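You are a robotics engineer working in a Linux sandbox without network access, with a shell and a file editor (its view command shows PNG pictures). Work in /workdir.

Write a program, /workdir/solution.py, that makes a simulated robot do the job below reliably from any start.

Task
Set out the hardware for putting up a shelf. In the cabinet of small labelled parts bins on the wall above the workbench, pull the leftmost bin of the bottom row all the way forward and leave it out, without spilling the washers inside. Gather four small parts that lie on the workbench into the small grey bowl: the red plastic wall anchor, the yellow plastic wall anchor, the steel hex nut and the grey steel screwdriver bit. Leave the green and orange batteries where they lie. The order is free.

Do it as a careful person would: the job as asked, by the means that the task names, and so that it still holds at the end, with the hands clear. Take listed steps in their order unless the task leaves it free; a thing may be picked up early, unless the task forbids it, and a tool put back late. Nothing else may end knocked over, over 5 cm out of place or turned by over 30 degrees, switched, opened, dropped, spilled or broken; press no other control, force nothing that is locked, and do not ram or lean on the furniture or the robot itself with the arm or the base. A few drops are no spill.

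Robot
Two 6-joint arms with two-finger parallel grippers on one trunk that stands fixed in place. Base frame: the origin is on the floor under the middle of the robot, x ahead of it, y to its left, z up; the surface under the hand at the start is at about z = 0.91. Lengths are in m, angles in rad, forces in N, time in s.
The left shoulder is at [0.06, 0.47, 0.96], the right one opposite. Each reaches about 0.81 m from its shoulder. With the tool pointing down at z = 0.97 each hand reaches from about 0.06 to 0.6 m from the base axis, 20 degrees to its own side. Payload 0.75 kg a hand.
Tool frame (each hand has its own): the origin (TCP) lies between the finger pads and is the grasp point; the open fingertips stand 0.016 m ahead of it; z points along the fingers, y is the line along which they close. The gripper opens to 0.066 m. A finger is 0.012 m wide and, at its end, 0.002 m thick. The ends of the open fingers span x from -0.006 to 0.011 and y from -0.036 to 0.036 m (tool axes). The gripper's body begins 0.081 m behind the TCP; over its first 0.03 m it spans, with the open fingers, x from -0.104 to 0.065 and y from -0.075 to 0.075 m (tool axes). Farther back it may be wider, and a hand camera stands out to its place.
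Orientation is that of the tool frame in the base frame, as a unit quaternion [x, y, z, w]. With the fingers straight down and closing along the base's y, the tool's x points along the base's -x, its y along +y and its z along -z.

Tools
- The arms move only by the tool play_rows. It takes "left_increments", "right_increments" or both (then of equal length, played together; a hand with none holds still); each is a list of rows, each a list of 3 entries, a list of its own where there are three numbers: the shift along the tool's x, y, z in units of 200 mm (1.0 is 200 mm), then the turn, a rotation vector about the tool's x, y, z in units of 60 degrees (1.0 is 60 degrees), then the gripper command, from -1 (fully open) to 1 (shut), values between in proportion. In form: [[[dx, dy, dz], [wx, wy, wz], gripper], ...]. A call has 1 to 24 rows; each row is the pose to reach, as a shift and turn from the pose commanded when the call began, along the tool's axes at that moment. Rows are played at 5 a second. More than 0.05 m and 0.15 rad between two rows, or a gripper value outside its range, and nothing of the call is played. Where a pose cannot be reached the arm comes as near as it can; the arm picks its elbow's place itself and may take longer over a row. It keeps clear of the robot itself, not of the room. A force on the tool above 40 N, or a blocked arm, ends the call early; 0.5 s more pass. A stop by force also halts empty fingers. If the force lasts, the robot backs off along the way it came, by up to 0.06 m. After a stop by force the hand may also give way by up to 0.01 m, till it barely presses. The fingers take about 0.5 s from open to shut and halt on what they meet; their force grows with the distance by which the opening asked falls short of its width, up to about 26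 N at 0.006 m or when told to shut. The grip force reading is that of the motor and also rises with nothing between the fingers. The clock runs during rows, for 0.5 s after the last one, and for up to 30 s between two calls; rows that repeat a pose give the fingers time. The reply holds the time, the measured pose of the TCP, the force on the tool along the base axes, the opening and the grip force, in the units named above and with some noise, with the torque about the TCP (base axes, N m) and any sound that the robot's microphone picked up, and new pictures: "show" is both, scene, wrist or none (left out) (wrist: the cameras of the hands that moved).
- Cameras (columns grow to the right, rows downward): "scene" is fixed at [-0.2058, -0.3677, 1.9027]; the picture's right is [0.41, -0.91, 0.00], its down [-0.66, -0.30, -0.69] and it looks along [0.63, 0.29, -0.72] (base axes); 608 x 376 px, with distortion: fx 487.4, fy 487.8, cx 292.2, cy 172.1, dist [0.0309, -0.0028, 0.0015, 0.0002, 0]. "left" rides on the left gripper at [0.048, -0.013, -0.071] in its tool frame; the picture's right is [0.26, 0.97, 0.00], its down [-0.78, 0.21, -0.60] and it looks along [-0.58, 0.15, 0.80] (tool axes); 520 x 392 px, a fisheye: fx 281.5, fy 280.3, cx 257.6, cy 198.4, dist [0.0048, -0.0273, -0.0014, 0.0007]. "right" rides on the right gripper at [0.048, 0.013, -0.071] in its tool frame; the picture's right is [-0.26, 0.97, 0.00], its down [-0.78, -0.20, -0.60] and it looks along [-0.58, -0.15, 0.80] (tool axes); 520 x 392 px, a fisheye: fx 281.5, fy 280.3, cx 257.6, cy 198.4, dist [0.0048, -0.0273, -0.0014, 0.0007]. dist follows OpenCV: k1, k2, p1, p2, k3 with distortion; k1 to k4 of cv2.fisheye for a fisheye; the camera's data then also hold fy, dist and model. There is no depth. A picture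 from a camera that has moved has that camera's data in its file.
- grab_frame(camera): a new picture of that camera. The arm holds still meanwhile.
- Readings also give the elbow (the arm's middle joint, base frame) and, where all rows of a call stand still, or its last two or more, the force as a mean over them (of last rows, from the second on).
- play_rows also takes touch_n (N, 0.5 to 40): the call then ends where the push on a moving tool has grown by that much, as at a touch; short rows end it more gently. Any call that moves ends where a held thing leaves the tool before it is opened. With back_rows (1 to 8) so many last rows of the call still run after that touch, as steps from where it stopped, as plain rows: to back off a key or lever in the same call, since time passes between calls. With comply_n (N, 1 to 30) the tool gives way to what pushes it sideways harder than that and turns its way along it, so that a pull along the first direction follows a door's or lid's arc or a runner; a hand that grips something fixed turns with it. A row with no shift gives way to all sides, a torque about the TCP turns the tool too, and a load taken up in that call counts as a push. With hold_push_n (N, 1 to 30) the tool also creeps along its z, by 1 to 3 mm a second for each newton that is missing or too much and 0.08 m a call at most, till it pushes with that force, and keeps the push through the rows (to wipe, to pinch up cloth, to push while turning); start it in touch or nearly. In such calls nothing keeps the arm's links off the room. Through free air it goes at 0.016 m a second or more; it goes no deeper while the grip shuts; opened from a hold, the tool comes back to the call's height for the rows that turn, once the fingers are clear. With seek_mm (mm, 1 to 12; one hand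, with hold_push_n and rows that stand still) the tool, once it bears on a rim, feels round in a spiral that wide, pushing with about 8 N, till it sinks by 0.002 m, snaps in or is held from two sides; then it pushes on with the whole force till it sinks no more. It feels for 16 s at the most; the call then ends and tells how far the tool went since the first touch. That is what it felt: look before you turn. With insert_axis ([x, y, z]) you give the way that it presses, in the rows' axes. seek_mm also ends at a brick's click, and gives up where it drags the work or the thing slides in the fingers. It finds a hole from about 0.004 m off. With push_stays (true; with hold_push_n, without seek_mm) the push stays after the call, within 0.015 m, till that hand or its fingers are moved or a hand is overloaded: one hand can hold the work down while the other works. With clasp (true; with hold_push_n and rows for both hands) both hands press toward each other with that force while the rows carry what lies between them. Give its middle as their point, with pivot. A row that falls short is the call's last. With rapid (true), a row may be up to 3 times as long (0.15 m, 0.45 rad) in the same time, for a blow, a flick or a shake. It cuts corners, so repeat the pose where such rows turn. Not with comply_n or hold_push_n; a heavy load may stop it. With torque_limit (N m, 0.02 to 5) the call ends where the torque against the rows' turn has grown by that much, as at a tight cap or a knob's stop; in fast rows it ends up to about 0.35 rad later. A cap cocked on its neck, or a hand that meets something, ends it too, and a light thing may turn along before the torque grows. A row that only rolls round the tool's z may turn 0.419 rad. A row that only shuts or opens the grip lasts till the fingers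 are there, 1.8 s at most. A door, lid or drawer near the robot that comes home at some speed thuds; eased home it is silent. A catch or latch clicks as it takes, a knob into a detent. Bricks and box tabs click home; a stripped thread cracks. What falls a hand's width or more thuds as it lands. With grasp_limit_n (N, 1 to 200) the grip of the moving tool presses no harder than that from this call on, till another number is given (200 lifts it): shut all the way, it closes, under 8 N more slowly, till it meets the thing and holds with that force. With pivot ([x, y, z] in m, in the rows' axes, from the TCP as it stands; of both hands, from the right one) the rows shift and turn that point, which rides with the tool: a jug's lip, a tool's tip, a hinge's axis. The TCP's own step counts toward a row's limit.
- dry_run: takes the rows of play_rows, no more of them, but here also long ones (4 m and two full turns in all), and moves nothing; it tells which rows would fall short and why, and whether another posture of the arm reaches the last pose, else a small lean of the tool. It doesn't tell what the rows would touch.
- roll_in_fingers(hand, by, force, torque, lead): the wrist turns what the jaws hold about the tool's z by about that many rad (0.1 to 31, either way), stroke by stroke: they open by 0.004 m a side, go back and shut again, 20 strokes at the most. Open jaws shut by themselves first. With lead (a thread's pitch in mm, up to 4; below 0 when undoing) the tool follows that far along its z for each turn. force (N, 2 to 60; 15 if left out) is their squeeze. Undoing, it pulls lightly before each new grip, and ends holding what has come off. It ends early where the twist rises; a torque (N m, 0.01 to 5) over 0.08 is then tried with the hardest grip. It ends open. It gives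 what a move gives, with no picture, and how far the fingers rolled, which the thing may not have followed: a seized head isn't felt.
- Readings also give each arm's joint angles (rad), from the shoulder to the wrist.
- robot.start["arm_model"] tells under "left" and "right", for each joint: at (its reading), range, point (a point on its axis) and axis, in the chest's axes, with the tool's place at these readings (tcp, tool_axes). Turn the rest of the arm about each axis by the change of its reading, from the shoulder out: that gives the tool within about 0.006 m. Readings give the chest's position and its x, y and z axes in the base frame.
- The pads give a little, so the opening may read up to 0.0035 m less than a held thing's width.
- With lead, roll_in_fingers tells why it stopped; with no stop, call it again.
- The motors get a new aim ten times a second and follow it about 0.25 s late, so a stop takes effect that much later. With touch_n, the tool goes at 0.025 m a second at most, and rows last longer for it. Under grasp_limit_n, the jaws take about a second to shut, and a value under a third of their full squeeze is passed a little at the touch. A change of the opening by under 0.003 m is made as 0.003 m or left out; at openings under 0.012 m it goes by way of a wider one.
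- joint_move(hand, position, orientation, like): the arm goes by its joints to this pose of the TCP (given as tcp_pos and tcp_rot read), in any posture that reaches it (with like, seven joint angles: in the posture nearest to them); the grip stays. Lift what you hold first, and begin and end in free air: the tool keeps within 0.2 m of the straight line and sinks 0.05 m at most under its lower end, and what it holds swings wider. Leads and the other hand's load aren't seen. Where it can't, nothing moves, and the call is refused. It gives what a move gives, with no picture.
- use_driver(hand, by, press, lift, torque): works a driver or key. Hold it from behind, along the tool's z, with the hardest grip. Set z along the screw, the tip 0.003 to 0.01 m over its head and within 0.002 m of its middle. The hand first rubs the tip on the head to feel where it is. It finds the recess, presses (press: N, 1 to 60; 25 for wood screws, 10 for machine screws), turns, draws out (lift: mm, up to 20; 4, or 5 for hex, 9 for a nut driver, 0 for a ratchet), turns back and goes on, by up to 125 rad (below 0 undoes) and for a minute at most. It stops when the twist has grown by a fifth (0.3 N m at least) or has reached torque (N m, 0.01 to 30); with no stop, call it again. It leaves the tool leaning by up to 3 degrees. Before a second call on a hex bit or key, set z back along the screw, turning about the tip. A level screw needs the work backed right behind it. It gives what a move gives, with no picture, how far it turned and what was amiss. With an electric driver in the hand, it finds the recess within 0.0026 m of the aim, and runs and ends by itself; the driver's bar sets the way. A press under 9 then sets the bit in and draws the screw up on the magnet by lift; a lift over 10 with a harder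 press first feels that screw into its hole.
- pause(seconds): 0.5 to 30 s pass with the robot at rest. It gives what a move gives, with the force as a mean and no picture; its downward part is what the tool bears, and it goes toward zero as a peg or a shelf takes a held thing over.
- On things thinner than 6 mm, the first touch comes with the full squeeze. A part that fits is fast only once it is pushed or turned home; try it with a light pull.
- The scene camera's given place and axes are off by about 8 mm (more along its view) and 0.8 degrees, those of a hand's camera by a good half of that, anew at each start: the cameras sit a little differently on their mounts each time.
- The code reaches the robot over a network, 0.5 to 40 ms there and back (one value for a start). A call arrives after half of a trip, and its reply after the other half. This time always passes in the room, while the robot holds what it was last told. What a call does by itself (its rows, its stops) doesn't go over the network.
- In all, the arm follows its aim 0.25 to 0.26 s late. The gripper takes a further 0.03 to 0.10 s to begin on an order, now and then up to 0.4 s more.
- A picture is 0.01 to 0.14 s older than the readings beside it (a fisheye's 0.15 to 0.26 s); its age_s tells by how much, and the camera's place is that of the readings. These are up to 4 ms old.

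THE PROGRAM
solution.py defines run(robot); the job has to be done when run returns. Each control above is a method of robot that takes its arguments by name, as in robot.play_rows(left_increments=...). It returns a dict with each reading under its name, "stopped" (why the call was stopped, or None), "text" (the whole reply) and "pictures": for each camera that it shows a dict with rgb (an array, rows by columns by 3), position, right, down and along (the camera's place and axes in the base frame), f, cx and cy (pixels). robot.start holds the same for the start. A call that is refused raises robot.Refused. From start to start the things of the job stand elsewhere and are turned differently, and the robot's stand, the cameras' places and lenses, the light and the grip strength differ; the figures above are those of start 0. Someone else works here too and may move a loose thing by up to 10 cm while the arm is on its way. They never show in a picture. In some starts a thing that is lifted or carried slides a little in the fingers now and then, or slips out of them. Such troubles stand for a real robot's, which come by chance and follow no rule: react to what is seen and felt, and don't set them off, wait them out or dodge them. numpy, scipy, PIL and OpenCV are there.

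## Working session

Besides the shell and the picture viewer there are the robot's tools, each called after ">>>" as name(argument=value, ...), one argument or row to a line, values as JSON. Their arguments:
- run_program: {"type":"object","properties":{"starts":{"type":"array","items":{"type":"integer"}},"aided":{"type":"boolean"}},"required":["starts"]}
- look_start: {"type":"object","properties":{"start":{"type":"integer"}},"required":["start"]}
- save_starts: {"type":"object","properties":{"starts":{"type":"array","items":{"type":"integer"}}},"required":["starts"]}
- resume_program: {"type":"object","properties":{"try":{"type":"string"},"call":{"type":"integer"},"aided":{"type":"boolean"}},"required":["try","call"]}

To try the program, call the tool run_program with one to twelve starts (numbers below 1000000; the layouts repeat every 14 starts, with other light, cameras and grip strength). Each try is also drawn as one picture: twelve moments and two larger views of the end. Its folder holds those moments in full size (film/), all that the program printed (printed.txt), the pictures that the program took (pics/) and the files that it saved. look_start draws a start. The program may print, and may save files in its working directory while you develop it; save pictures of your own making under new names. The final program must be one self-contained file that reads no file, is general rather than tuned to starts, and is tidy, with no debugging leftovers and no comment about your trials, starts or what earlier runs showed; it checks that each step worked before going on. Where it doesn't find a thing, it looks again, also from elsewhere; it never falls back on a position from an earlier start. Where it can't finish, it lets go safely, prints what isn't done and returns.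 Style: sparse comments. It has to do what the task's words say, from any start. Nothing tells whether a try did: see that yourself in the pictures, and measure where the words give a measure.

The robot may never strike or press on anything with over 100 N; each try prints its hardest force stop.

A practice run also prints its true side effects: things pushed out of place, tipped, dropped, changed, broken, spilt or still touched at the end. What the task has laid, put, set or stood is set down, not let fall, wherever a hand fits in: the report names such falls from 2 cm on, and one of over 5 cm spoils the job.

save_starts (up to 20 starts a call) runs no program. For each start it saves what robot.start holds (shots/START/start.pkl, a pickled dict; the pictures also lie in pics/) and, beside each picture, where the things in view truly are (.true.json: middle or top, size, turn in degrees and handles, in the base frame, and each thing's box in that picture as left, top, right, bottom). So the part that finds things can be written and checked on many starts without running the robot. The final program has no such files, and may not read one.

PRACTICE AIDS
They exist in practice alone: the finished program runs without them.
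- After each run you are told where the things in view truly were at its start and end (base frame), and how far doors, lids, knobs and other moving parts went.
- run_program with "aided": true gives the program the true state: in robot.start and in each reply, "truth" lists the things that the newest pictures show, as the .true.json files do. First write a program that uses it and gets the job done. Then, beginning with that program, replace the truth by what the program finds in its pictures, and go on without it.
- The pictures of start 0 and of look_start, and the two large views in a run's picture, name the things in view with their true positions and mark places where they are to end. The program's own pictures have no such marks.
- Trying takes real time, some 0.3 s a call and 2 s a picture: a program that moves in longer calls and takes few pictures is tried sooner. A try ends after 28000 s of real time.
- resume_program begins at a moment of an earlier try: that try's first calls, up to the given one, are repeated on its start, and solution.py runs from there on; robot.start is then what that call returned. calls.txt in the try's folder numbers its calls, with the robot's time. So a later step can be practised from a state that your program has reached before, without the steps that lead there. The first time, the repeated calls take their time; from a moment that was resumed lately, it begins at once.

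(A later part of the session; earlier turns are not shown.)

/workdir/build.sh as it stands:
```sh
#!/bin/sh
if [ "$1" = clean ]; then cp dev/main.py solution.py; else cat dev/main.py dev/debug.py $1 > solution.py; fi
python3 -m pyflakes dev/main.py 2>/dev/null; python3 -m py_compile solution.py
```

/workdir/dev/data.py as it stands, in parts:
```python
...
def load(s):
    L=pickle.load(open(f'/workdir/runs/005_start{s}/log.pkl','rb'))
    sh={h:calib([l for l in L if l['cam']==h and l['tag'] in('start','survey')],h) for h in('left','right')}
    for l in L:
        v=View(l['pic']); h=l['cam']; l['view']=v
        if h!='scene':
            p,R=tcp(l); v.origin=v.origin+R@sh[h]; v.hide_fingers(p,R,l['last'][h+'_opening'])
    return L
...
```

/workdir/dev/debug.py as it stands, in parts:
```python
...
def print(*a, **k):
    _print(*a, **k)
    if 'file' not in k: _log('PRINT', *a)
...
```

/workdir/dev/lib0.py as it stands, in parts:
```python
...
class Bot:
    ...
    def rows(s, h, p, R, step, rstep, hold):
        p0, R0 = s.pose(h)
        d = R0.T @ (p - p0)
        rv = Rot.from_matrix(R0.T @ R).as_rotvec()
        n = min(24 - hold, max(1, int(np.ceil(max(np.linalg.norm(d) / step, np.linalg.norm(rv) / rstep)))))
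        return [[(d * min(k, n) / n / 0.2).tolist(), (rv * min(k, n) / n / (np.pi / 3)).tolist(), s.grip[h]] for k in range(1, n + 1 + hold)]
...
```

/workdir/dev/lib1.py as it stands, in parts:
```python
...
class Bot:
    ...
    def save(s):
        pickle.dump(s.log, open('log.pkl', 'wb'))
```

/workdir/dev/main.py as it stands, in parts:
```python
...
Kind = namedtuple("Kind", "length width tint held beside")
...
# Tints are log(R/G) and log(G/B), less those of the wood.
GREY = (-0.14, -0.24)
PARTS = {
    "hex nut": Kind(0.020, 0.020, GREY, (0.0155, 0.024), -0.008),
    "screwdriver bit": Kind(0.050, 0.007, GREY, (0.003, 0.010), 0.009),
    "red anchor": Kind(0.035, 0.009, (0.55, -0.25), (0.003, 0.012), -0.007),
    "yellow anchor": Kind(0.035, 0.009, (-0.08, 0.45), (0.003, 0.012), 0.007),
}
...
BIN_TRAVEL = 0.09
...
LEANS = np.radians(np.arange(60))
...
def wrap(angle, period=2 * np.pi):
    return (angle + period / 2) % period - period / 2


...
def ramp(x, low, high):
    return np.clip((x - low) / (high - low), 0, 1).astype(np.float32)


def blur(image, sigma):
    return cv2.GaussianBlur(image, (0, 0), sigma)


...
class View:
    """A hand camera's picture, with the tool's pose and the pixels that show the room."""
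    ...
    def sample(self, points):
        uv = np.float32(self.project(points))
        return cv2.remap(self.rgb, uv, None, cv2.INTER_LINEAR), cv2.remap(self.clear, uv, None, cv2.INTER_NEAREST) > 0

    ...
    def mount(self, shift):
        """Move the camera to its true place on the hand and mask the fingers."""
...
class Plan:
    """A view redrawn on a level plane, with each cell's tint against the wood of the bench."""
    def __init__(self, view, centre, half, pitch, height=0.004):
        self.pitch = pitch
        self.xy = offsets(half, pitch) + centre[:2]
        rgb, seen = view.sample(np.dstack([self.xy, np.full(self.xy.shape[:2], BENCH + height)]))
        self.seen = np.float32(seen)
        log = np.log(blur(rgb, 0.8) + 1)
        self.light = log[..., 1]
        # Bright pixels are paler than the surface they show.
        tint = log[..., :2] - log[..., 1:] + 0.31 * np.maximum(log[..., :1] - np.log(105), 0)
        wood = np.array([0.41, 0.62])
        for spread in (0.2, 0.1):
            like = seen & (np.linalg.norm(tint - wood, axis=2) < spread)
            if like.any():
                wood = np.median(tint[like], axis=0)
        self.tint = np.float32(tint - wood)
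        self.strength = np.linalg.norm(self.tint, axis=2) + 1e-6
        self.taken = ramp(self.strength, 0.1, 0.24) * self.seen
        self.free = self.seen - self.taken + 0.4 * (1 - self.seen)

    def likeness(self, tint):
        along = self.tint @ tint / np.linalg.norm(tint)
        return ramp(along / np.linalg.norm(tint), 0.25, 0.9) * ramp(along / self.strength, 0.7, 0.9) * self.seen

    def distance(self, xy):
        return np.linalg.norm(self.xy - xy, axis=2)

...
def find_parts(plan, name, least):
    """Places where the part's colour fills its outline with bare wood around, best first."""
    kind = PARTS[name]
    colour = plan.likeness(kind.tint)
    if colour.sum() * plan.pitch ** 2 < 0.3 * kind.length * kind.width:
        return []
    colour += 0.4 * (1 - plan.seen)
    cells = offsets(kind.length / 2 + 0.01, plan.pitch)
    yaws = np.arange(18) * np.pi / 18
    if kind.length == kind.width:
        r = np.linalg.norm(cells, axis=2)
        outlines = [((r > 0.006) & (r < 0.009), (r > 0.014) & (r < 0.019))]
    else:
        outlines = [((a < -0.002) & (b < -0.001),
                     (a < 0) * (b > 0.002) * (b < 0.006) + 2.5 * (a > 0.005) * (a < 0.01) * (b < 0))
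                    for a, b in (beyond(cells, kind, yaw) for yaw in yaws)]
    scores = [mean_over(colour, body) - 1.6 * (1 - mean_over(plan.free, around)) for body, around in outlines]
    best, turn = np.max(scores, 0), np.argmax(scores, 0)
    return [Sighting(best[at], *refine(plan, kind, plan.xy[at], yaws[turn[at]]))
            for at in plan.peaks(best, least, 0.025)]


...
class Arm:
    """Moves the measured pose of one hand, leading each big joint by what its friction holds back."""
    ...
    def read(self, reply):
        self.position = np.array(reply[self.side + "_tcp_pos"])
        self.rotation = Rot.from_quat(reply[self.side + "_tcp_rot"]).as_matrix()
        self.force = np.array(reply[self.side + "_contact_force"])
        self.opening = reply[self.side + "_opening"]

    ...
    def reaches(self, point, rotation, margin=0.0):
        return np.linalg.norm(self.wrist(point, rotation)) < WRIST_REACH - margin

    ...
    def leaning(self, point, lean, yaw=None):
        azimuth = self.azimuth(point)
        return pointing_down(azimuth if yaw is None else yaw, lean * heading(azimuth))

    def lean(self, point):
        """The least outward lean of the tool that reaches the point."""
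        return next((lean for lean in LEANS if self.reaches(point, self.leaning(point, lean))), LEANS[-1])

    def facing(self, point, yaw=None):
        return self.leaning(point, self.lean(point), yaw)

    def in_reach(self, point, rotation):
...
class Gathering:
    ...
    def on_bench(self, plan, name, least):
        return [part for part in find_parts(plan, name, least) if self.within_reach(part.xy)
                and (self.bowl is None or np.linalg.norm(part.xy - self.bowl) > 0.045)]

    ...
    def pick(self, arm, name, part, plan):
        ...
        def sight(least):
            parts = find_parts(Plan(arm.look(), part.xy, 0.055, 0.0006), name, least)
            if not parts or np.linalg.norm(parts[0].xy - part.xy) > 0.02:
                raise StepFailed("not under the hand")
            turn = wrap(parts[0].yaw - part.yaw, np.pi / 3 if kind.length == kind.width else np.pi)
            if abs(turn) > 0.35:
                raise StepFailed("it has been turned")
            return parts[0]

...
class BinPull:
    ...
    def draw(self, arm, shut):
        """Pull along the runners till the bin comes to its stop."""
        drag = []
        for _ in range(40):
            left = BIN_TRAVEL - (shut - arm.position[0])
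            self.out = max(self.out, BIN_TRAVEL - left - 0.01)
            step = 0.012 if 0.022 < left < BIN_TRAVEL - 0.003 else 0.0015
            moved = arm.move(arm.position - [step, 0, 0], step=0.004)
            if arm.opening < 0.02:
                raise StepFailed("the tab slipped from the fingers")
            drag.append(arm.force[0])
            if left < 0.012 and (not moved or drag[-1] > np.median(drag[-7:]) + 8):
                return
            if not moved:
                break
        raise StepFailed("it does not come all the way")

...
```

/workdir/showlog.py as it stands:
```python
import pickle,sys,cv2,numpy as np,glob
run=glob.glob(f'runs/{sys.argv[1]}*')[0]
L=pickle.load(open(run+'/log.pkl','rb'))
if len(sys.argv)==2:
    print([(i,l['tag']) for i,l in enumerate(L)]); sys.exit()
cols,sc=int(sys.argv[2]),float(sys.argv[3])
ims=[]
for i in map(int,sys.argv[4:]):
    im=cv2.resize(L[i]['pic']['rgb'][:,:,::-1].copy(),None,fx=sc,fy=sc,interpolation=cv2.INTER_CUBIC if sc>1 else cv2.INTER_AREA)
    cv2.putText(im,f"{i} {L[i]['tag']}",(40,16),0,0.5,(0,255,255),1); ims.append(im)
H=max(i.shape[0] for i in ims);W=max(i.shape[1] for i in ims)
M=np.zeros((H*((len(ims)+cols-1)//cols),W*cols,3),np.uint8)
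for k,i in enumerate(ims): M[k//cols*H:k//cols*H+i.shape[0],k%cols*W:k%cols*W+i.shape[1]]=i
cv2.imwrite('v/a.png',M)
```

```bash
cd /workdir && grep -E "draw" runs/011_start103/log.txt | tail -7 | cut -c1-110; grep -E "draw" runs/011_start107/log.txt | tail -4 | cut -c1-110;  grep -E "yellow|look_from<survey t.* d5[6-9]|hover<fetch t" runs/011_start100/log.txt | cut -c1-130
```

```text
236 r draw<try_from t293 [ 667.9 -466.5 1144. ] e [ 0.6 -0.2  0.1] L [-1  1 -1] lean 71 d487 F [21  2  6] 0.02
237 r draw<try_from t293 [ 665.9 -466.3 1143.9] e [-0.5  0.2 -0.1] L [-1  1 -1] lean 71 d485 F [23  0  7] 0.02
238 r draw<try_from t294 [ 664.7 -466.5 1144. ] e [ 0.3 -0.2  0.1] L [-1  1 -1] lean 71 d485 F [22 -1  6] 0.02
239 r draw<try_from t295 [ 662.3 -465.9 1144.1] e [-0.9  0.6  0.1] L [-1  1 -1] lean 71 d482 F [14  1 -1] 0.02
240 r draw<try_from t296 [ 662.1 -465.9 1144.2] e [1.3 0.  0.1] L [-1  1 -1] lean 71 d483 F [25  0  3] 0.0274 
241 r draw<try_from t296 [ 662.  -465.9 1144.2] e [1.4 0.  0. ] L [-1  1 -1] lean 71 d483 F [31  1  6] 0.0274 
242 r draw<try_from t298 [ 661.8 -466.3 1144.7] e [ 1.3 -0.4  0.5] L [ 0 -1  0] lean 71 d482 F [ 8 -2  1] 0.02
196 r draw<try_from t252 [ 659.6 -473.2 1148.7] e [0.1 0.1 0.2] L [-1  1 -1] lean 74 d474 F [21  0  8] 0.0275 
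197 r draw<try_from t253 [ 658.7 -473.1 1148.6] e [ 0.6  0.1 -0.1] L [-1  1 -1] lean 74 d474 F [22 -1  7] 0.02
198 r draw<try_from t254 [ 658.5 -473.2 1148.6] e [ 1.3 -0.1  0. ] L [-1  1 -1] lean 74 d473 F [27  0  8] 0.02
199 r draw<try_from t254 [ 658.  -473.2 1148.9] e [1.  0.  0.3] L [-1  1 -1] lean 75 d471 F [36  0 12] 0.0275 
7 r look_from<survey t6 [ 289.7  -77.9 1135.9] e [-0.3  2.1 -4.1] L [ 1 -1  1] lean 5 d577 F [-24   0  -5] 0.066 
16 l look_from<survey t17 [ 289.8   76.5 1134. ] e [-0.2 -3.5 -6. ] L [-1 -1  1] lean 5 d577 F [-25   0  -5] 0.066 
19 r hover<fetch t33 [ 266.7 -420.4 1050. ] e [-2. -2.  0.] L [ 1  1 -1] lean 0 d360 F [12 -2  6] 0.066 
51 r hover<fetch t70 [ 270.6 -318.4 1054.1] e [-1.1  1.4  4.1] L [-1  1 -1] lean 1 d390 F [12  1  4] 0.0655 
85 l hover<fetch t113 [ 282.6  104.8 1040.9] e [-0.2 -0.3 -9.1] L [-1 -1  1] lean 2 d516 F [-14   1  -5] 0.066 
120 r look_from<survey t150 [ 292.1  -77.4 1140.5] e [2.1 2.6 0.5] L [ 1 -1  1] lean 4 d582 F [-26  -1  -4] 0.066 
129 l look_from<survey t164 [ 291.3   79.2 1136. ] e [ 1.3 -0.8 -4. ] L [-1 -1  1] lean 5 d576 F [-23   0  -4] 0.066 
136 r look_from<survey t182 [ 356.9  -77.1 1135.4] e [-3.1  2.9 -4.6] L [ 1 -1  1] lean 14 d579 F [-20  -1  -1] 0.066 
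138 r look_from<survey t185 [ 253.4  -39.3 1142. ] e [3.4 0.7 2. ] L [ 1 -1  1] lean 10 d580 F [-28   0  -5] 0.066 
147 l look_from<survey t195 [ 356.2   79.1 1138.5] e [-3.8 -0.9 -1.5] L [-1 -1  1] lean 14 d578 F [-24   0  -3] 0.066 
149 l look_from<survey t198 [ 253.    36.7 1138.7] e [ 3.  -3.3 -1.3] L [-1 -1  1] lean 10 d580 F [-25   0  -5] 0.066 
    find_parts yellow anchor 0.65 [426.2 240.1] -83
154 l hover<fetch t219 [ 422.9  242.8 1041.8] e [-3.3  2.7 -8.2] L [-1 -1  1] lean 1 d516 F [-15   1  -6] 0.066 
    find_parts yellow anchor 0.71 [429.4 237.6] -82
    find_parts yellow anchor 0.93 [429.4 237.9] -78
    find_parts yellow anchor 0.96 [429.3 237.6] -76
    find_parts yellow anchor 0.74 [429.3 238.7] -75
191 r look_from<survey t259 [ 355.6  -79.2 1139.4] e [-4.4  0.8 -0.6] L [ 1 -1  1] lean 14 d578 F [-24   0  -3] 0.066 
193 r look_from<survey t262 [ 309.9  -74.4 1140.1] e [ 59.9 -34.4   0.1] L [ 0 -1  0] lean 10 d575 F [18  0  7] 0.0658 STOP stoppe
202 l look_from<survey t275 [ 357.1   82.5 1137.1] e [-2.9  2.5 -2.9] L [-1 -1  1] lean 14 d576 F [-22   1  -4] 0.066 
204 l look_from<survey t278 [ 252.3   36.8 1139. ] e [ 2.3 -3.2 -1. ] L [-1 -1  1] lean 10 d579 F [-25   0  -5] 0.066 
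```

```bash
cd /workdir && cat > t20.py <<'EOF'
import pickle, sys, numpy as np, cv2
sys.path.insert(0, 'dev')
import main as M
from PIL import Image
run, name, x, y = sys.argv[1], sys.argv[2], float(sys.argv[3]), float(sys.argv[4])
P = pickle.load(open(f'runs/{run}/log.pkl', 'rb')); rows = []
for i in map(int, sys.argv[5:]):
    p = P[i]; v = M.View(p['pic'], *p['pose']).mount([q['shift'] for q in P if q['cam'] == p['cam']][-1])
    plan = M.Plan(v, v.position + [0.12, 0, 0], 0.26, 0.00125)
    c = np.unravel_index(plan.distance([x, y]).argmin(), plan.seen.shape); sl = np.s_[max(c[0] - 40, 0):c[0] + 40, max(c[1] - 40, 0):c[1] + 40]
    rgb = v.sample(np.dstack([plan.xy, np.full(plan.seen.shape, 0.914)]))[0]
    g = lambda a: np.dstack([a] * 3) * 255
    rows.append(np.vstack([cv2.resize(np.clip(a[sl], 0, 255).astype(np.uint8), (200, 200)) for a in (rgb, g(plan.likeness(M.PARTS[name].tint)), g(plan.free))]))
    k = plan.likeness(M.PARTS[name].tint)[sl] > 0.5
    print(i, [(round(float(s.score), 2), s.xy.round(3).tolist()) for s in M.find_parts(plan, name, 0.3) if np.linalg.norm(s.xy - [x, y]) < 0.05], np.median(plan.tint[sl][k], 0).round(2) if k.any() else '')
Image.fromarray(np.hstack(rows)).save('v/a.png')
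EOF
python3 t20.py 011_start100 "yellow anchor" 0.428 0.236 4 5 6 7; python3 showlog.py 011_start100 4 0.6 4 5 6 7 >/dev/null; cp v/a.png v/b.png; python3 t20.py 011_start100 "yellow anchor" 0.428 0.236 4 5 6 7 >/dev/null; python3 -c "
from PIL import Image
a,b=Image.open('v/a.png'),Image.open('v/b.png'); c=Image.new('RGB',(max(a.width,b.width),a.height+b.height)); c.paste(b,(0,0)); c.paste(a,(0,b.height)); c.save('v/a.png')"
```

```text
4 [] 
5 [] [-0.02  0.35]
6 [] [-0.02  0.3 ]
7 [(0.56, [0.412, 0.249])] [-0.02  0.33]
```

View /workdir/v/a.png

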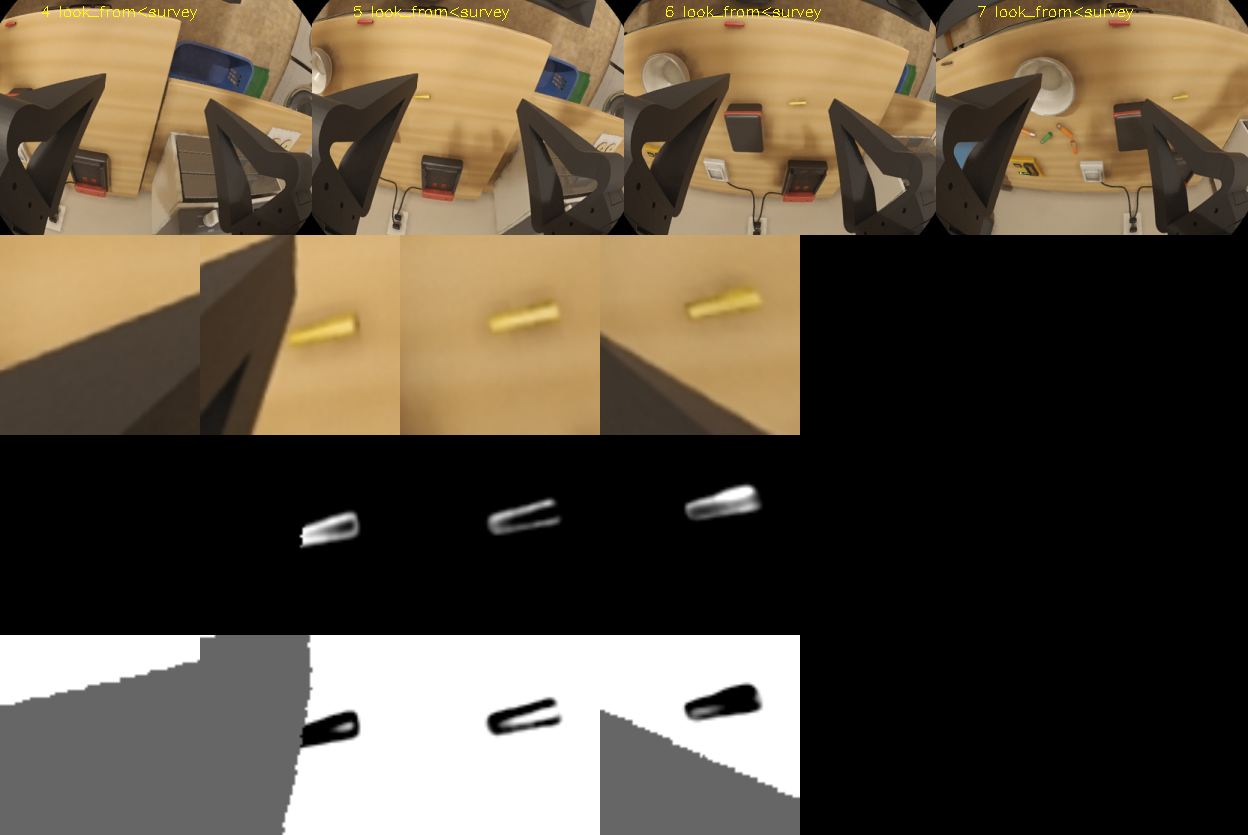

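```bash
cd /workdir && cat > t21.py <<'EOF'
import pickle, sys, glob, json, numpy as np, cv2
sys.path.insert(0, 'dev')
import main as M
np.set_printoptions(precision=2, suppress=True, linewidth=200)
RED = {0:(.274,.031),2:(.274,.105),5:(.278,.089),6:(.402,.01),9:(.279,.046),13:(.372,-.007),3:(.465,.106)}
def truth(s):
    L = [t for f in glob.glob(f'shots/{s % 14}/pics/*.true.json') for t in (lambda j: j if isinstance(j, list) else j['things'])(json.load(open(f)))]
    c = lambda t: t.get('centre') or t.get('top')
    A = sorted({tuple(c(t)[:2]) for t in L if t['name'] == 'wall anchor'}, key=lambda p: p[1])
    T = {n: next((c(t)[:2] for t in L if t['name'] == k), None) for n, k in (('hex nut', 'hex nut'), ('screwdriver bit', 'driver bit'))}
    T['red anchor'], T['yellow anchor'] = (A[0], A[-1]) if len(A) == 2 else (None, None)
    return T
def views(pat):
    for d in sorted(sum([glob.glob(f'runs/{p}*/log.pkl') for p in pat], [])):
        P = pickle.load(open(d, 'rb')); s = int(d.split('start')[1].split('/')[0]); T = truth(s); first = True
        for i, p in enumerate(P):
            if 'survey' not in p['tag']: first = False
            if 'survey' in p['tag']:
                yield s, i, first, T, M.View(p['pic'], *p['pose']).mount([q['shift'] for q in P if q['cam'] == p['cam']][-1])
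if __name__ == '__main__':
    for s, i, first, T, v in views(['008', '010', '011']):
        if not first or T['yellow anchor'] is None: continue
        plan = M.Plan(v, np.array(T['yellow anchor']), 0.05, 0.001)
        if plan.seen[25:-25, 25:-25].min() == 0: continue
        r, g, b = np.moveaxis(M.blur(v.sample(np.dstack([plan.xy, np.full(plan.seen.shape, 0.914)]))[0], 0.8), 2, 0)
        hue = (g - b) / np.maximum(r - b, 1); sat = (r - b) / (r + 1); wood = plan.free > 0.99
        h = hue - np.median(hue[wood]); top = np.argsort(-(h * plan.seen * (sat > 0.25)).ravel())[:220]
        f = M.find_parts(plan, 'yellow anchor', 0.2)
        print(s, i, 'score %.2f' % (f[0].score if f else 0), 'wood hue %.2f sd %.3f sat %.2f R %.0f' % (np.median(hue[wood]), 1.5 * np.median(np.abs(h[wood])), np.median(sat[wood]), np.median(r[wood])), 'part', np.percentile(h.ravel()[top], [5, 50, 95]), 'sat', np.percentile(sat.ravel()[top], [2, 50]))
EOF
python3 t21.py
```

```text
13 3 score 0.57 wood hue 0.56 sd 0.016 sat 0.53 R 153 part [0.1  0.12 0.14] sat [0.58 0.64]
13 5 score 0.98 wood hue 0.56 sd 0.018 sat 0.54 R 142 part [0.11 0.15 0.17] sat [0.71 0.78]
3 4 score 0.97 wood hue 0.58 sd 0.015 sat 0.55 R 169 part [0.12 0.15 0.17] sat [0.63 0.7 ]
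13 3 score 0.58 wood hue 0.56 sd 0.018 sat 0.53 R 153 part [0.09 0.12 0.15] sat [0.59 0.65]
13 5 score 0.99 wood hue 0.55 sd 0.019 sat 0.55 R 143 part [0.12 0.15 0.17] sat [0.71 0.78]
100 6 score 0.26 wood hue 0.61 sd 0.005 sat 0.48 R 195 part [0.1  0.12 0.15] sat [0.43 0.51]
103 4 score 0.82 wood hue 0.60 sd 0.010 sat 0.53 R 159 part [0.1  0.14 0.16] sat [0.55 0.67]
103 6 score 0.62 wood hue 0.61 sd 0.010 sat 0.51 R 172 part [0.1  0.13 0.15] sat [0.49 0.63]
103 7 score 0.95 wood hue 0.61 sd 0.011 sat 0.51 R 170 part [0.12 0.15 0.16] sat [0.63 0.71]
104 4 score 0.65 wood hue 0.55 sd 0.012 sat 0.60 R 145 part [0.09 0.11 0.13] sat [0.63 0.67]
104 7 score 0.97 wood hue 0.54 sd 0.010 sat 0.60 R 136 part [0.09 0.12 0.15] sat [0.72 0.8 ]
107 3 score 0.85 wood hue 0.59 sd 0.004 sat 0.53 R 201 part [0.13 0.15 0.16] sat [0.7  0.76]
107 4 score 0.85 wood hue 0.60 sd 0.005 sat 0.49 R 183 part [0.1  0.13 0.16] sat [0.6  0.72]
107 5 score 0.86 wood hue 0.60 sd 0.005 sat 0.49 R 183 part [0.11 0.15 0.17] sat [0.62 0.76]
107 6 score 0.94 wood hue 0.60 sd 0.005 sat 0.49 R 184 part [0.13 0.17 0.18] sat [0.68 0.77]
107 7 score 0.94 wood hue 0.60 sd 0.006 sat 0.50 R 179 part [0.14 0.17 0.18] sat [0.71 0.79]
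111 4 score 0.73 wood hue 0.59 sd 0.017 sat 0.50 R 161 part [0.1  0.13 0.16] sat [0.57 0.67]
111 6 score 0.97 wood hue 0.59 sd 0.020 sat 0.51 R 171 part [0.11 0.15 0.17] sat [0.67 0.76]
111 7 score 0.97 wood hue 0.59 sd 0.019 sat 0.51 R 157 part [0.12 0.15 0.18] sat [0.67 0.77]
98 3 score 0.78 wood hue 0.58 sd 0.021 sat 0.53 R 190 part [0.11 0.13 0.15] sat [0.58 0.63]
98 4 score 0.92 wood hue 0.56 sd 0.023 sat 0.56 R 150 part [0.13 0.16 0.18] sat [0.69 0.78]
98 5 score 0.98 wood hue 0.57 sd 0.020 sat 0.54 R 162 part [0.13 0.16 0.18] sat [0.67 0.77]
98 6 score 0.94 wood hue 0.57 sd 0.019 sat 0.54 R 168 part [0.12 0.15 0.16] sat [0.61 0.7 ]
98 7 score 0.70 wood hue 0.57 sd 0.020 sat 0.54 R 162 part [0.1  0.13 0.15] sat [0.54 0.61]
```

```bash
cd /workdir && python3 - <<'EOF'
s = open('dev/main.py').read()
s = s.replace('''        log = np.log(blur(rgb, 0.8) + 1)
''', '''        rgb = blur(rgb, 0.8) + 1
        log = np.log(rgb)
''')
s = s.replace('''        self.free = self.seen - self.taken + 0.4 * (1 - self.seen)
''', '''        self.free = self.seen - self.taken + 0.4 * (1 - self.seen)
        # Gloss washes a yellow tint out, but not its hue.
        red, green, blue = np.moveaxis(rgb, 2, 0)
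        hue = (green - blue) / np.maximum(red - blue, 1)
        hue -= np.median(hue[like]) if like.any() else 0.6
        self.yellow = ramp(hue, 0.055, 0.105) * (hue < 0.3) * ramp(1 - blue / red, 0.3, 0.4) * self.seen
''')
s = s.replace('''    colour = plan.likeness(kind.tint)
    if colour.sum()''', '''    colour = np.maximum(plan.likeness(kind.tint), plan.yellow * (kind.tint == YELLOW))
    if colour.sum()''')
s = s.replace("GREY = (-0.14, -0.24)", "GREY, RED, YELLOW = (-0.14, -0.24), (0.55, -0.25), (-0.08, 0.45)")
s = s.replace("Kind(0.035, 0.009, (0.55, -0.25),", "Kind(0.035, 0.009, RED,").replace("Kind(0.035, 0.009, (-0.08, 0.45),", "Kind(0.035, 0.009, YELLOW,")
s = s.replace('''            turn = wrap(parts[0].yaw - part.yaw, np.pi / 3 if kind.length == kind.width else np.pi)
            if abs(turn) > 0.35:
''', '''            if kind.length > kind.width and abs(wrap(parts[0].yaw - part.yaw, np.pi)) > 0.35:
''')
s = s.replace('''    def lean(self, point):
        """The least outward lean of the tool that reaches the point."""
        return next((lean for lean in LEANS if self.reaches(point, self.leaning(point, lean))), LEANS[-1])

    def facing(self, point, yaw=None):
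        return self.leaning(point, self.lean(point), yaw)
''', '''    def lean(self, point, margin=0.0):
        """The least outward lean of the tool that reaches the point."""
        return next((lean for lean in LEANS if self.reaches(point, self.leaning(point, lean), margin)), LEANS[-1])

    def facing(self, point, yaw=None):
        return self.leaning(point, self.lean(point, 0.012), yaw)
''')
s = s.replace('''        drag = []
        for _ in range(40):
            left = BIN_TRAVEL - (shut - arm.position[0])
''', '''        drag, strain = [], 0.0
        for _ in range(40):
            before = arm.position[0]
            left = BIN_TRAVEL - (shut - before)
''').replace('''            if left < 0.012 and (not moved or drag[-1] > np.median(drag[-7:]) + 8):
''', '''            strain = max(0.0, strain + 0.6 * step - (before - arm.position[0]))
            if left < 0.012 and (not moved or strain > 0.0005 and drag[-1] > np.median(drag[-7:]) + 5):
''')
open('dev/main.py', 'w').write(s)
EOF
./build.sh; cat > t22.py <<'EOF'
from t21 import *
import types, collections
d = pickle.load(open('shots/3/start.pkl', 'rb'))
G = M.Gathering([M.Arm(types.SimpleNamespace(start=d), s) for s in ('right', 'left')])
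best = collections.defaultdict(list); false = collections.defaultdict(list)
for s, i, first, T, v in views(sys.argv[1:]):
    plan = M.Plan(v, v.position + [0.12, 0, 0], 0.26, 0.00125)
    for n in M.PARTS:
        for f in G.on_bench(plan, n, 0.45):
            if T[n] is not None and np.linalg.norm(f.xy - T[n]) < 0.04:
                if first: best[s, n].append(round(float(f.score), 2))
            else: false[n].append((round(float(f.score), 2), s, i, f.xy.round(2).tolist()))
for s in sorted({k[0] for k in best}): print(s, [sorted(best[s, n])[::-1][:4] for n in M.PARTS])
for n in M.PARTS: print('false', n, sorted(false[n])[::-1][:5])
EOF
python3 t22.py 011
```

```text
98 [[0.96], [0.98, 0.98, 0.61, 0.6], [0.88, 0.85, 0.82, 0.78], [1.0, 0.99, 0.98, 0.64]]
100 [[0.97, 0.83, 0.78], [0.98, 0.96, 0.92, 0.6], [0.94, 0.94, 0.93, 0.92], [0.95, 0.94, 0.59]]
103 [[1.0, 0.99, 0.96, 0.92], [0.97, 0.97, 0.94, 0.89], [0.75, 0.7, 0.65, 0.61], [0.96, 0.96, 0.95, 0.46]]
104 [[0.98, 0.97, 0.96], [0.77, 0.7, 0.51], [0.91, 0.9], [0.96, 0.9]]
107 [[1.0, 1.0, 0.98], [0.89, 0.76, 0.73], [0.93, 0.91, 0.88, 0.88], [0.92, 0.92, 0.85, 0.82]]
111 [[0.99, 0.98, 0.96, 0.96], [0.97, 0.96, 0.83], [0.97, 0.97, 0.7, 0.67], [0.98, 0.97, 0.88, 0.79]]
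false hex nut [(0.5, 107, 34, [0.51, -0.24]), (0.49, 107, 7, [0.54, -0.13]), (0.47, 107, 2, [0.51, -0.24]), (0.47, 98, 1, [0.51, -0.23])]
false screwdriver bit [(0.62, 111, 41, [0.48, 0.37]), (0.61, 111, 41, [0.57, 0.37]), (0.61, 111, 41, [0.44, 0.37]), (0.61, 111, 4, [0.46, 0.37]), (0.61, 104, 41, [0.43, 0.39])]
false red anchor []
false yellow anchor [(0.47, 100, 51, [0.64, -0.17]), (0.46, 100, 52, [0.65, -0.26]), (0.45, 111, 2, [0.63, -0.36])]
```

```bash
cd /workdir && cat build.sh && wc -l dev/main.py && sed -n 1,330p dev/main.py
```

```text
#!/bin/sh
if [ "$1" = clean ]; then cp dev/main.py solution.py; else cat dev/main.py dev/debug.py $1 > solution.py; fi
python3 -m pyflakes dev/main.py 2>/dev/null; python3 -m py_compile solution.py
843 dev/main.py
"""Gather four small parts into the grey bowl and pull out the lower left bin of the wall cabinet."""
import time
from collections import namedtuple

import cv2
import numpy as np
from scipy.optimize import least_squares
from scipy.spatial.transform import Rotation as Rot

Kind = namedtuple("Kind", "length width tint held beside")
Sighting = namedtuple("Sighting", "score xy yaw")

BENCH = 0.91
HOVER, CARRY = 1.05, 1.015
UP = np.array([0.0, 0.0, 1.0])

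# Tints are log(R/G) and log(G/B), less those of the wood.
GREY, RED, YELLOW = (-0.14, -0.24), (0.55, -0.25), (-0.08, 0.45)
PARTS = {
    "hex nut": Kind(0.020, 0.020, GREY, (0.0155, 0.024), -0.008),
    "screwdriver bit": Kind(0.050, 0.007, GREY, (0.003, 0.010), 0.009),
    "red anchor": Kind(0.035, 0.009, RED, (0.003, 0.012), -0.007),
    "yellow anchor": Kind(0.035, 0.009, YELLOW, (0.003, 0.012), 0.007),
}
BOWL_RADIUS, BOWL_HEIGHT, BOWL_FLOOR = 0.06, 0.053, 0.007

# The cabinet, from the lower left corner of its bins' fronts.
BIN_WIDTH, BIN_HEIGHT, COLUMN_PITCH, ROW_PITCH, ROWS, COLUMNS = 0.072, 0.0505, 0.078, 0.0625, 3, 5
TAB_ROOT, TAB_SIZE = np.array([0.0, -BIN_WIDTH / 2, 0.0125]), np.array([0.0167, 0.0272, 0.0027])
BIN_TRAVEL = 0.09

OPEN, TOOL_LENGTH, LINK, WRIST_REACH = 0.066, 0.2, 0.303, 0.58
LEANS = np.radians(np.arange(60))
# How far waist, shoulder (per metre of reach) and elbow trail their command.
PLAY = np.array([0.002, 0.044, 0.007])
# A finger in tool axes: x, y outward from its pad, z.
FINGERTIP = np.array([0.004, 0.0, 0.016])
TIP_NEAR, TIP_FAR = (0.0087, 0.0, 0.016), (-0.0007, -0.0005, 0.016)
KNEE, SPINE = (0.0186, 0.0238, -0.0353), (-0.029, 0.0079, -0.05)
FINGER = [TIP_NEAR, TIP_FAR, KNEE, SPINE, (0.0185, 0.006, -0.037), (0.025, 0.027, -0.042),
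          (0.025, 0.027, -0.058), (0.019, 0.006, -0.07), (-0.04, 0.009, -0.07), (-0.04, 0.027, -0.07)]


class StepFailed(Exception):
    pass


def wrap(angle, period=2 * np.pi):
    return (angle + period / 2) % period - period / 2


def heading(yaw):
    return np.array([np.cos(yaw), np.sin(yaw)])


def pointing_down(yaw, lean=(0, 0)):
    """Tool axes with the hand camera's back to yaw and the fingers swung towards lean (rad)."""
    swing = Rot.from_rotvec([lean[1], -lean[0], 0]) * Rot.from_rotvec(yaw * UP)
    return swing.as_matrix() @ np.diag([-1.0, 1.0, -1.0])


def backed(point, rotation, height):
    """The point, drawn back along the tool's axis till it is so much higher."""
    return point + height * rotation[:, 2] / rotation[2, 2]


def finger_points(points, side, opening):
    return np.array(points) * [1, side, 1] + [0, side * opening / 2, 0]


def along_edges(edges, count=12):
    edges, t = np.array(edges, float), np.linspace(0.08, 0.92, count)[:, None, None]
    points = (edges[:, 0] * (1 - t) + edges[:, 1] * t).reshape(-1, 3)
    return points, np.tile(edges[:, 1] - edges[:, 0], (count, 1))


def ramp(x, low, high):
    return np.clip((x - low) / (high - low), 0, 1).astype(np.float32)


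def blur(image, sigma):
    return cv2.GaussianBlur(image, (0, 0), sigma)


def offsets(half, pitch):
    n = round(half / pitch)
    return np.stack(np.mgrid[-n:n + 1, -n:n + 1], -1) * pitch


def mean_over(image, region):
    return cv2.filter2D(image, -1, np.float32(region / region.sum()), borderType=cv2.BORDER_CONSTANT)


class View:
    """A hand camera's picture, with the tool's pose and the pixels that show the room."""

    def __init__(self, picture, position, rotation, opening):
        self.rgb = picture["rgb"].astype(np.float32)
        self.light = blur(np.log(self.rgb[..., 0] + 10), 0.7)
        self.origin = np.array(picture["position"], float)
        self.axes = Rot.from_matrix(np.transpose([picture[k] for k in ("right", "down", "along")])).as_matrix()
        self.focal = np.array([picture["f"], picture["fy"]])
        self.centre = np.array([picture["cx"], picture["cy"]])
        self.dist = np.r_[picture["dist"][::-1], 1]
        self.position, self.rotation, self.opening = position, rotation, opening
        self.clear = cv2.erode(np.uint8(self.rgb.max(2) > 3), np.ones((7, 7), np.uint8))

    def project(self, points):
        q = (points - self.origin) @ self.axes
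        r = np.hypot(q[..., 0], q[..., 1]) + 1e-12
        angle = np.arctan2(r, q[..., 2])
        radius = np.where(angle < 1.25, angle * np.polyval(self.dist, angle ** 2), 5.0)
        return q[..., :2] * (radius / r)[..., None] * self.focal + self.centre

    def sample(self, points):
        uv = np.float32(self.project(points))
        return cv2.remap(self.rgb, uv, None, cv2.INTER_LINEAR), cv2.remap(self.clear, uv, None, cv2.INTER_NEAREST) > 0

    def normals(self, points, directions):
        normal = (self.project(points + 0.01 * directions) - self.project(points)) @ [[0, -1], [1, 0]]
        return normal / (np.linalg.norm(normal, axis=1, keepdims=True) + 1e-12)

    def from_tool(self, points):
        return points @ self.rotation.T + self.position

    def mount(self, shift):
        """Move the camera to its true place on the hand and mask the fingers."""
        self.origin += self.rotation @ shift
        for side in (-1, 1):
            corners = self.from_tool(finger_points(FINGER, side, self.opening))
            uv = self.project(np.linspace(corners[:, None], corners[None], 8).reshape(-1, 3))
            hull = cv2.convexHull(np.int32(uv[np.abs(uv - self.centre).max(1) < 400]))
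            cv2.fillPoly(self.clear, [hull], 0)
            cv2.polylines(self.clear, [hull], True, 0, 7)
        return self


def fit_edges(view, light, edges, place, start, reaches):
    """Parameters of place() that lay the edges on the picture, bright side to their left.

    Also gives the share of each edge that matches and that is in view."""
    points, directions = along_edges(edges)
    x = np.array(start, float)
    for reach in reaches:
        placed = place(x, points)
        uv, normal = view.project(placed), view.normals(placed, place(x, points + directions) - placed)
        steps = np.arange(-reach - 1, reach + 1.1, 0.5)
        probes = np.float32(uv[:, None] + steps[:, None] * normal[:, None])
        profile = cv2.remap(light, probes, None, cv2.INTER_LINEAR)
        clear = cv2.remap(view.clear, probes, None, cv2.INTER_NEAREST).all(1)
        rise = profile[:, 4:] - profile[:, :-4]
        good = clear & (rise.max(1) > 0.15)
        weight = np.maximum(rise - 0.7 * rise.max(1, keepdims=True), 0) + 1e-9
        found = uv + normal * (weight @ steps[2:-2] / weight.sum(1))[:, None]

        def misses(x):
            return np.r_[good * np.sum((view.project(place(x, points)) - found) * normal, 1), 20 * (x - start)]

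        x = least_squares(misses, x, loss="cauchy", x_scale=0.001).x
    hit = good & (np.abs(misses(x)[:len(points)]) < 1.2)
    return x, hit.reshape(-1, len(edges)).mean(0), clear.reshape(-1, len(edges)).mean(0)


def camera_shift(views):
    """Where the camera sits against its given place, from the outline of the open fingers."""
    view, light = views[0], np.max([v.light for v in views], axis=0)
    edges = [finger_points(edge[::-side], side, view.opening) for side in (-1, 1)
             for edge in ((KNEE, TIP_NEAR), (TIP_NEAR, TIP_FAR), (TIP_FAR, SPINE))]

    def place(shift, points):
        return view.from_tool(points - shift)

    points, directions = along_edges(edges)
    normal = view.normals(place(0, points), directions @ view.rotation.T)
    shifts = np.mgrid[-9:10, -9:10, -9:10].reshape(3, -1).T * 0.0018
    uv, soft = view.project(place(shifts[:, None], points)), blur(light, 3)
    outer, inner = (cv2.remap(soft, np.float32(uv + k * normal), None, cv2.INTER_LINEAR,
                              borderMode=cv2.BORDER_REPLICATE) for k in (4, -4))
    start = shifts[(outer - inner).mean(1).argmax()]
    return fit_edges(view, light, edges, place, start, (6, 4, 2))[0]


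class Plan:
    """A view redrawn on a level plane, with each cell's tint against the wood of the bench."""

    def __init__(self, view, centre, half, pitch, height=0.004):
        self.pitch = pitch
        self.xy = offsets(half, pitch) + centre[:2]
        rgb, seen = view.sample(np.dstack([self.xy, np.full(self.xy.shape[:2], BENCH + height)]))
        self.seen = np.float32(seen)
        rgb = blur(rgb, 0.8) + 1
        log = np.log(rgb)
        self.light = log[..., 1]
        # Bright pixels are paler than the surface they show.
        tint = log[..., :2] - log[..., 1:] + 0.31 * np.maximum(log[..., :1] - np.log(105), 0)
        wood = np.array([0.41, 0.62])
        for spread in (0.2, 0.1):
            like = seen & (np.linalg.norm(tint - wood, axis=2) < spread)
            if like.any():
                wood = np.median(tint[like], axis=0)
        self.tint = np.float32(tint - wood)
        self.strength = np.linalg.norm(self.tint, axis=2) + 1e-6
        self.taken = ramp(self.strength, 0.1, 0.24) * self.seen
        self.free = self.seen - self.taken + 0.4 * (1 - self.seen)
        # Gloss washes a yellow tint out, but not its hue.
        red, green, blue = np.moveaxis(rgb, 2, 0)
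        hue = (green - blue) / np.maximum(red - blue, 1)
        hue -= np.median(hue[like]) if like.any() else 0.6
        self.yellow = ramp(hue, 0.055, 0.105) * (hue < 0.3) * ramp(1 - blue / red, 0.3, 0.4) * self.seen

    def likeness(self, tint):
        along = self.tint @ tint / np.linalg.norm(tint)
        return ramp(along / np.linalg.norm(tint), 0.25, 0.9) * ramp(along / self.strength, 0.7, 0.9) * self.seen

    def distance(self, xy):
        return np.linalg.norm(self.xy - xy, axis=2)

    def peaks(self, score, least, apart):
        score, found = score.copy(), []
        while score.max() > least:
            found.append(np.unravel_index(score.argmax(), score.shape))
            score[self.distance(self.xy[found[-1]]) < apart] = 0
        return found


def beyond(cells, kind, yaw):
    """How far cells lie beyond the ends and beyond the sides of a part."""
    return (np.abs(cells @ heading(yaw)) - kind.length / 2,
            np.abs(cells @ heading(yaw + np.pi / 2)) - kind.width / 2)


def find_parts(plan, name, least):
    """Places where the part's colour fills its outline with bare wood around, best first."""
    kind = PARTS[name]
    colour = np.maximum(plan.likeness(kind.tint), plan.yellow * (kind.tint == YELLOW))
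    if colour.sum() * plan.pitch ** 2 < 0.3 * kind.length * kind.width:
        return []
    colour += 0.4 * (1 - plan.seen)
    cells = offsets(kind.length / 2 + 0.01, plan.pitch)
    yaws = np.arange(18) * np.pi / 18
    if kind.length == kind.width:
        r = np.linalg.norm(cells, axis=2)
        outlines = [((r > 0.006) & (r < 0.009), (r > 0.014) & (r < 0.019))]
    else:
        outlines = [((a < -0.002) & (b < -0.001),
                     (a < 0) * (b > 0.002) * (b < 0.006) + 2.5 * (a > 0.005) * (a < 0.01) * (b < 0))
                    for a, b in (beyond(cells, kind, yaw) for yaw in yaws)]
    scores = [mean_over(colour, body) - 1.6 * (1 - mean_over(plan.free, around)) for body, around in outlines]
    best, turn = np.max(scores, 0), np.argmax(scores, 0)
    return [Sighting(best[at], *refine(plan, kind, plan.xy[at], yaws[turn[at]]))
            for at in plan.peaks(best, least, 0.025)]


def refine(plan, kind, xy, yaw):
    """A part's centre, and the direction of its length or of a pair of its flats."""
    hexagon = kind.length == kind.width
    near = (plan.distance(xy) < kind.length) & (plan.seen > 0)
    cells, depth = plan.xy[near], (plan.tint @ kind.tint)[near]
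    for _ in range(4):
        r = np.linalg.norm(cells - xy, axis=1)
        a, b = beyond(cells - xy, kind, yaw)
        inside = r < 0.0135 if hexagon else (a < 0.005) & (b < 0.0025)
        if not inside.any():
            break
        weight = ramp(depth / np.percentile(depth[inside], 80), 0.4, 0.7) * inside + 1e-9
        if hexagon:
            weight[r < 0.007] = 1
        xy = np.average(cells, 0, weight)
        order = 6 if hexagon else 2
        yaw = np.angle(np.sum(weight * ((cells - xy) @ [1, 1j]) ** order)) / order
    return xy, yaw


def find_bowl(view, centre, half):
    """Pale grey discs of the bowl's width at the height of its rim, best first."""
    plan = Plan(view, centre, half, 0.0015, BOWL_HEIGHT)
    r = np.linalg.norm(offsets(BOWL_RADIUS + 0.008, plan.pitch), axis=2) - BOWL_RADIUS
    grey = plan.likeness(GREY) * ramp(plan.light, 3.6, 4.1)

    def share(region):
        return mean_over(grey, region) / np.maximum(mean_over(plan.seen, region), 0.4)

    score = np.minimum(share(r < -0.015), share((r > -0.006) & (r < 0))) - share((r > 0.001) & (r < 0.007))
    return [Sighting(score[at], plan.xy[at], 0) for at in plan.peaks(score, 0.5, 0.1)]


def find_cabinet(view):
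    """The rough pose of the cabinet on the wall ahead, by the dark rails between its rows of bins."""
    pitch, top = 0.003, ROWS * ROW_PITCH
    right, up = np.mgrid[-30:131, -4:65] * pitch
    bins = (up > 0) & (up < top) & (up % ROW_PITCH < BIN_HEIGHT)
    rails = (up > -0.006) & (up < top) & ~bins
    inside, beside = (right > 0) & (right < COLUMNS * COLUMN_PITCH), right < -0.03
    regions = ((rails & inside, 1), (bins & inside, -1), (rails & beside, -0.4), (bins & beside, 0.4),
               (bins & (right < 0) & (right > -0.007), 0.25), (bins & (right > 0) & (right < 0.01), -0.25))
    kernel = np.float32(sum(weight * region / region.sum() for region, weight in regions))
    wall = offsets(0.45, pitch)[:, 60:-60] @ [[0, -1, 0], [0, 0, 1]]
    best, pose = 0.15, None
    for depth in np.arange(0.16, 0.41, 0.02):
        for roll in np.radians([-5, -2.5, 0, 2.5, 5]):
            points = view.position + [depth, 0, 0] + wall @ Rot.from_rotvec([roll, 0, 0]).as_matrix().T
            rgb, seen = view.sample(points)
            light = np.log(rgb[..., 0] + 5) * seen
            dark = ramp(cv2.morphologyEx(light, cv2.MORPH_BLACKHAT, np.ones((9, 9), np.uint8)), 0.3, 0.9) * seen
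            score = cv2.filter2D(dark, -1, kernel, anchor=(4, 30), borderType=cv2.BORDER_CONSTANT)
            at = np.unravel_index(score.argmax(), score.shape)
            if score[at] > best:
                best, pose = score[at], np.r_[points[at], roll, 0, 0]
    return pose


def posed(pose, points):
    return Rot.from_rotvec(pose[3:]).apply(points) + pose[:3]


def cabinet_edges():
    """The cabinet's left side, twice for weight, then the bins' tops and the shaded undersides of their tabs."""
    sides = [((0, 0, row * ROW_PITCH + BIN_HEIGHT), (0, 0, row * ROW_PITCH)) for row in range(ROWS)]
    top = np.array([(0, -BIN_WIDTH, BIN_HEIGHT), (0, 0, BIN_HEIGHT)])
    tab = TAB_ROOT + np.array([(0, -1, -1), (0, 1, -1), (-2, 1, -1), (-2, -1, -1), (0, -1, -1)]) * TAB_SIZE / 2
    edges = []
    for column, row in np.ndindex(COLUMNS - 1, ROWS):
        corner = [0, -column * COLUMN_PITCH, row * ROW_PITCH]
        edges += [top + corner] + [tab[k:k + 2] + corner for k in range(4 if row else 1)]
    return 2 * sides + edges


def fit_cabinet(view, pose):
    pose, hit, clear = fit_edges(view, view.light, cabinet_edges(), posed, pose, (12, 8, 5, 3, 2))
    if hit.sum() < 0.65 * clear.sum() or hit[:ROWS].sum() < 0.6:
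```

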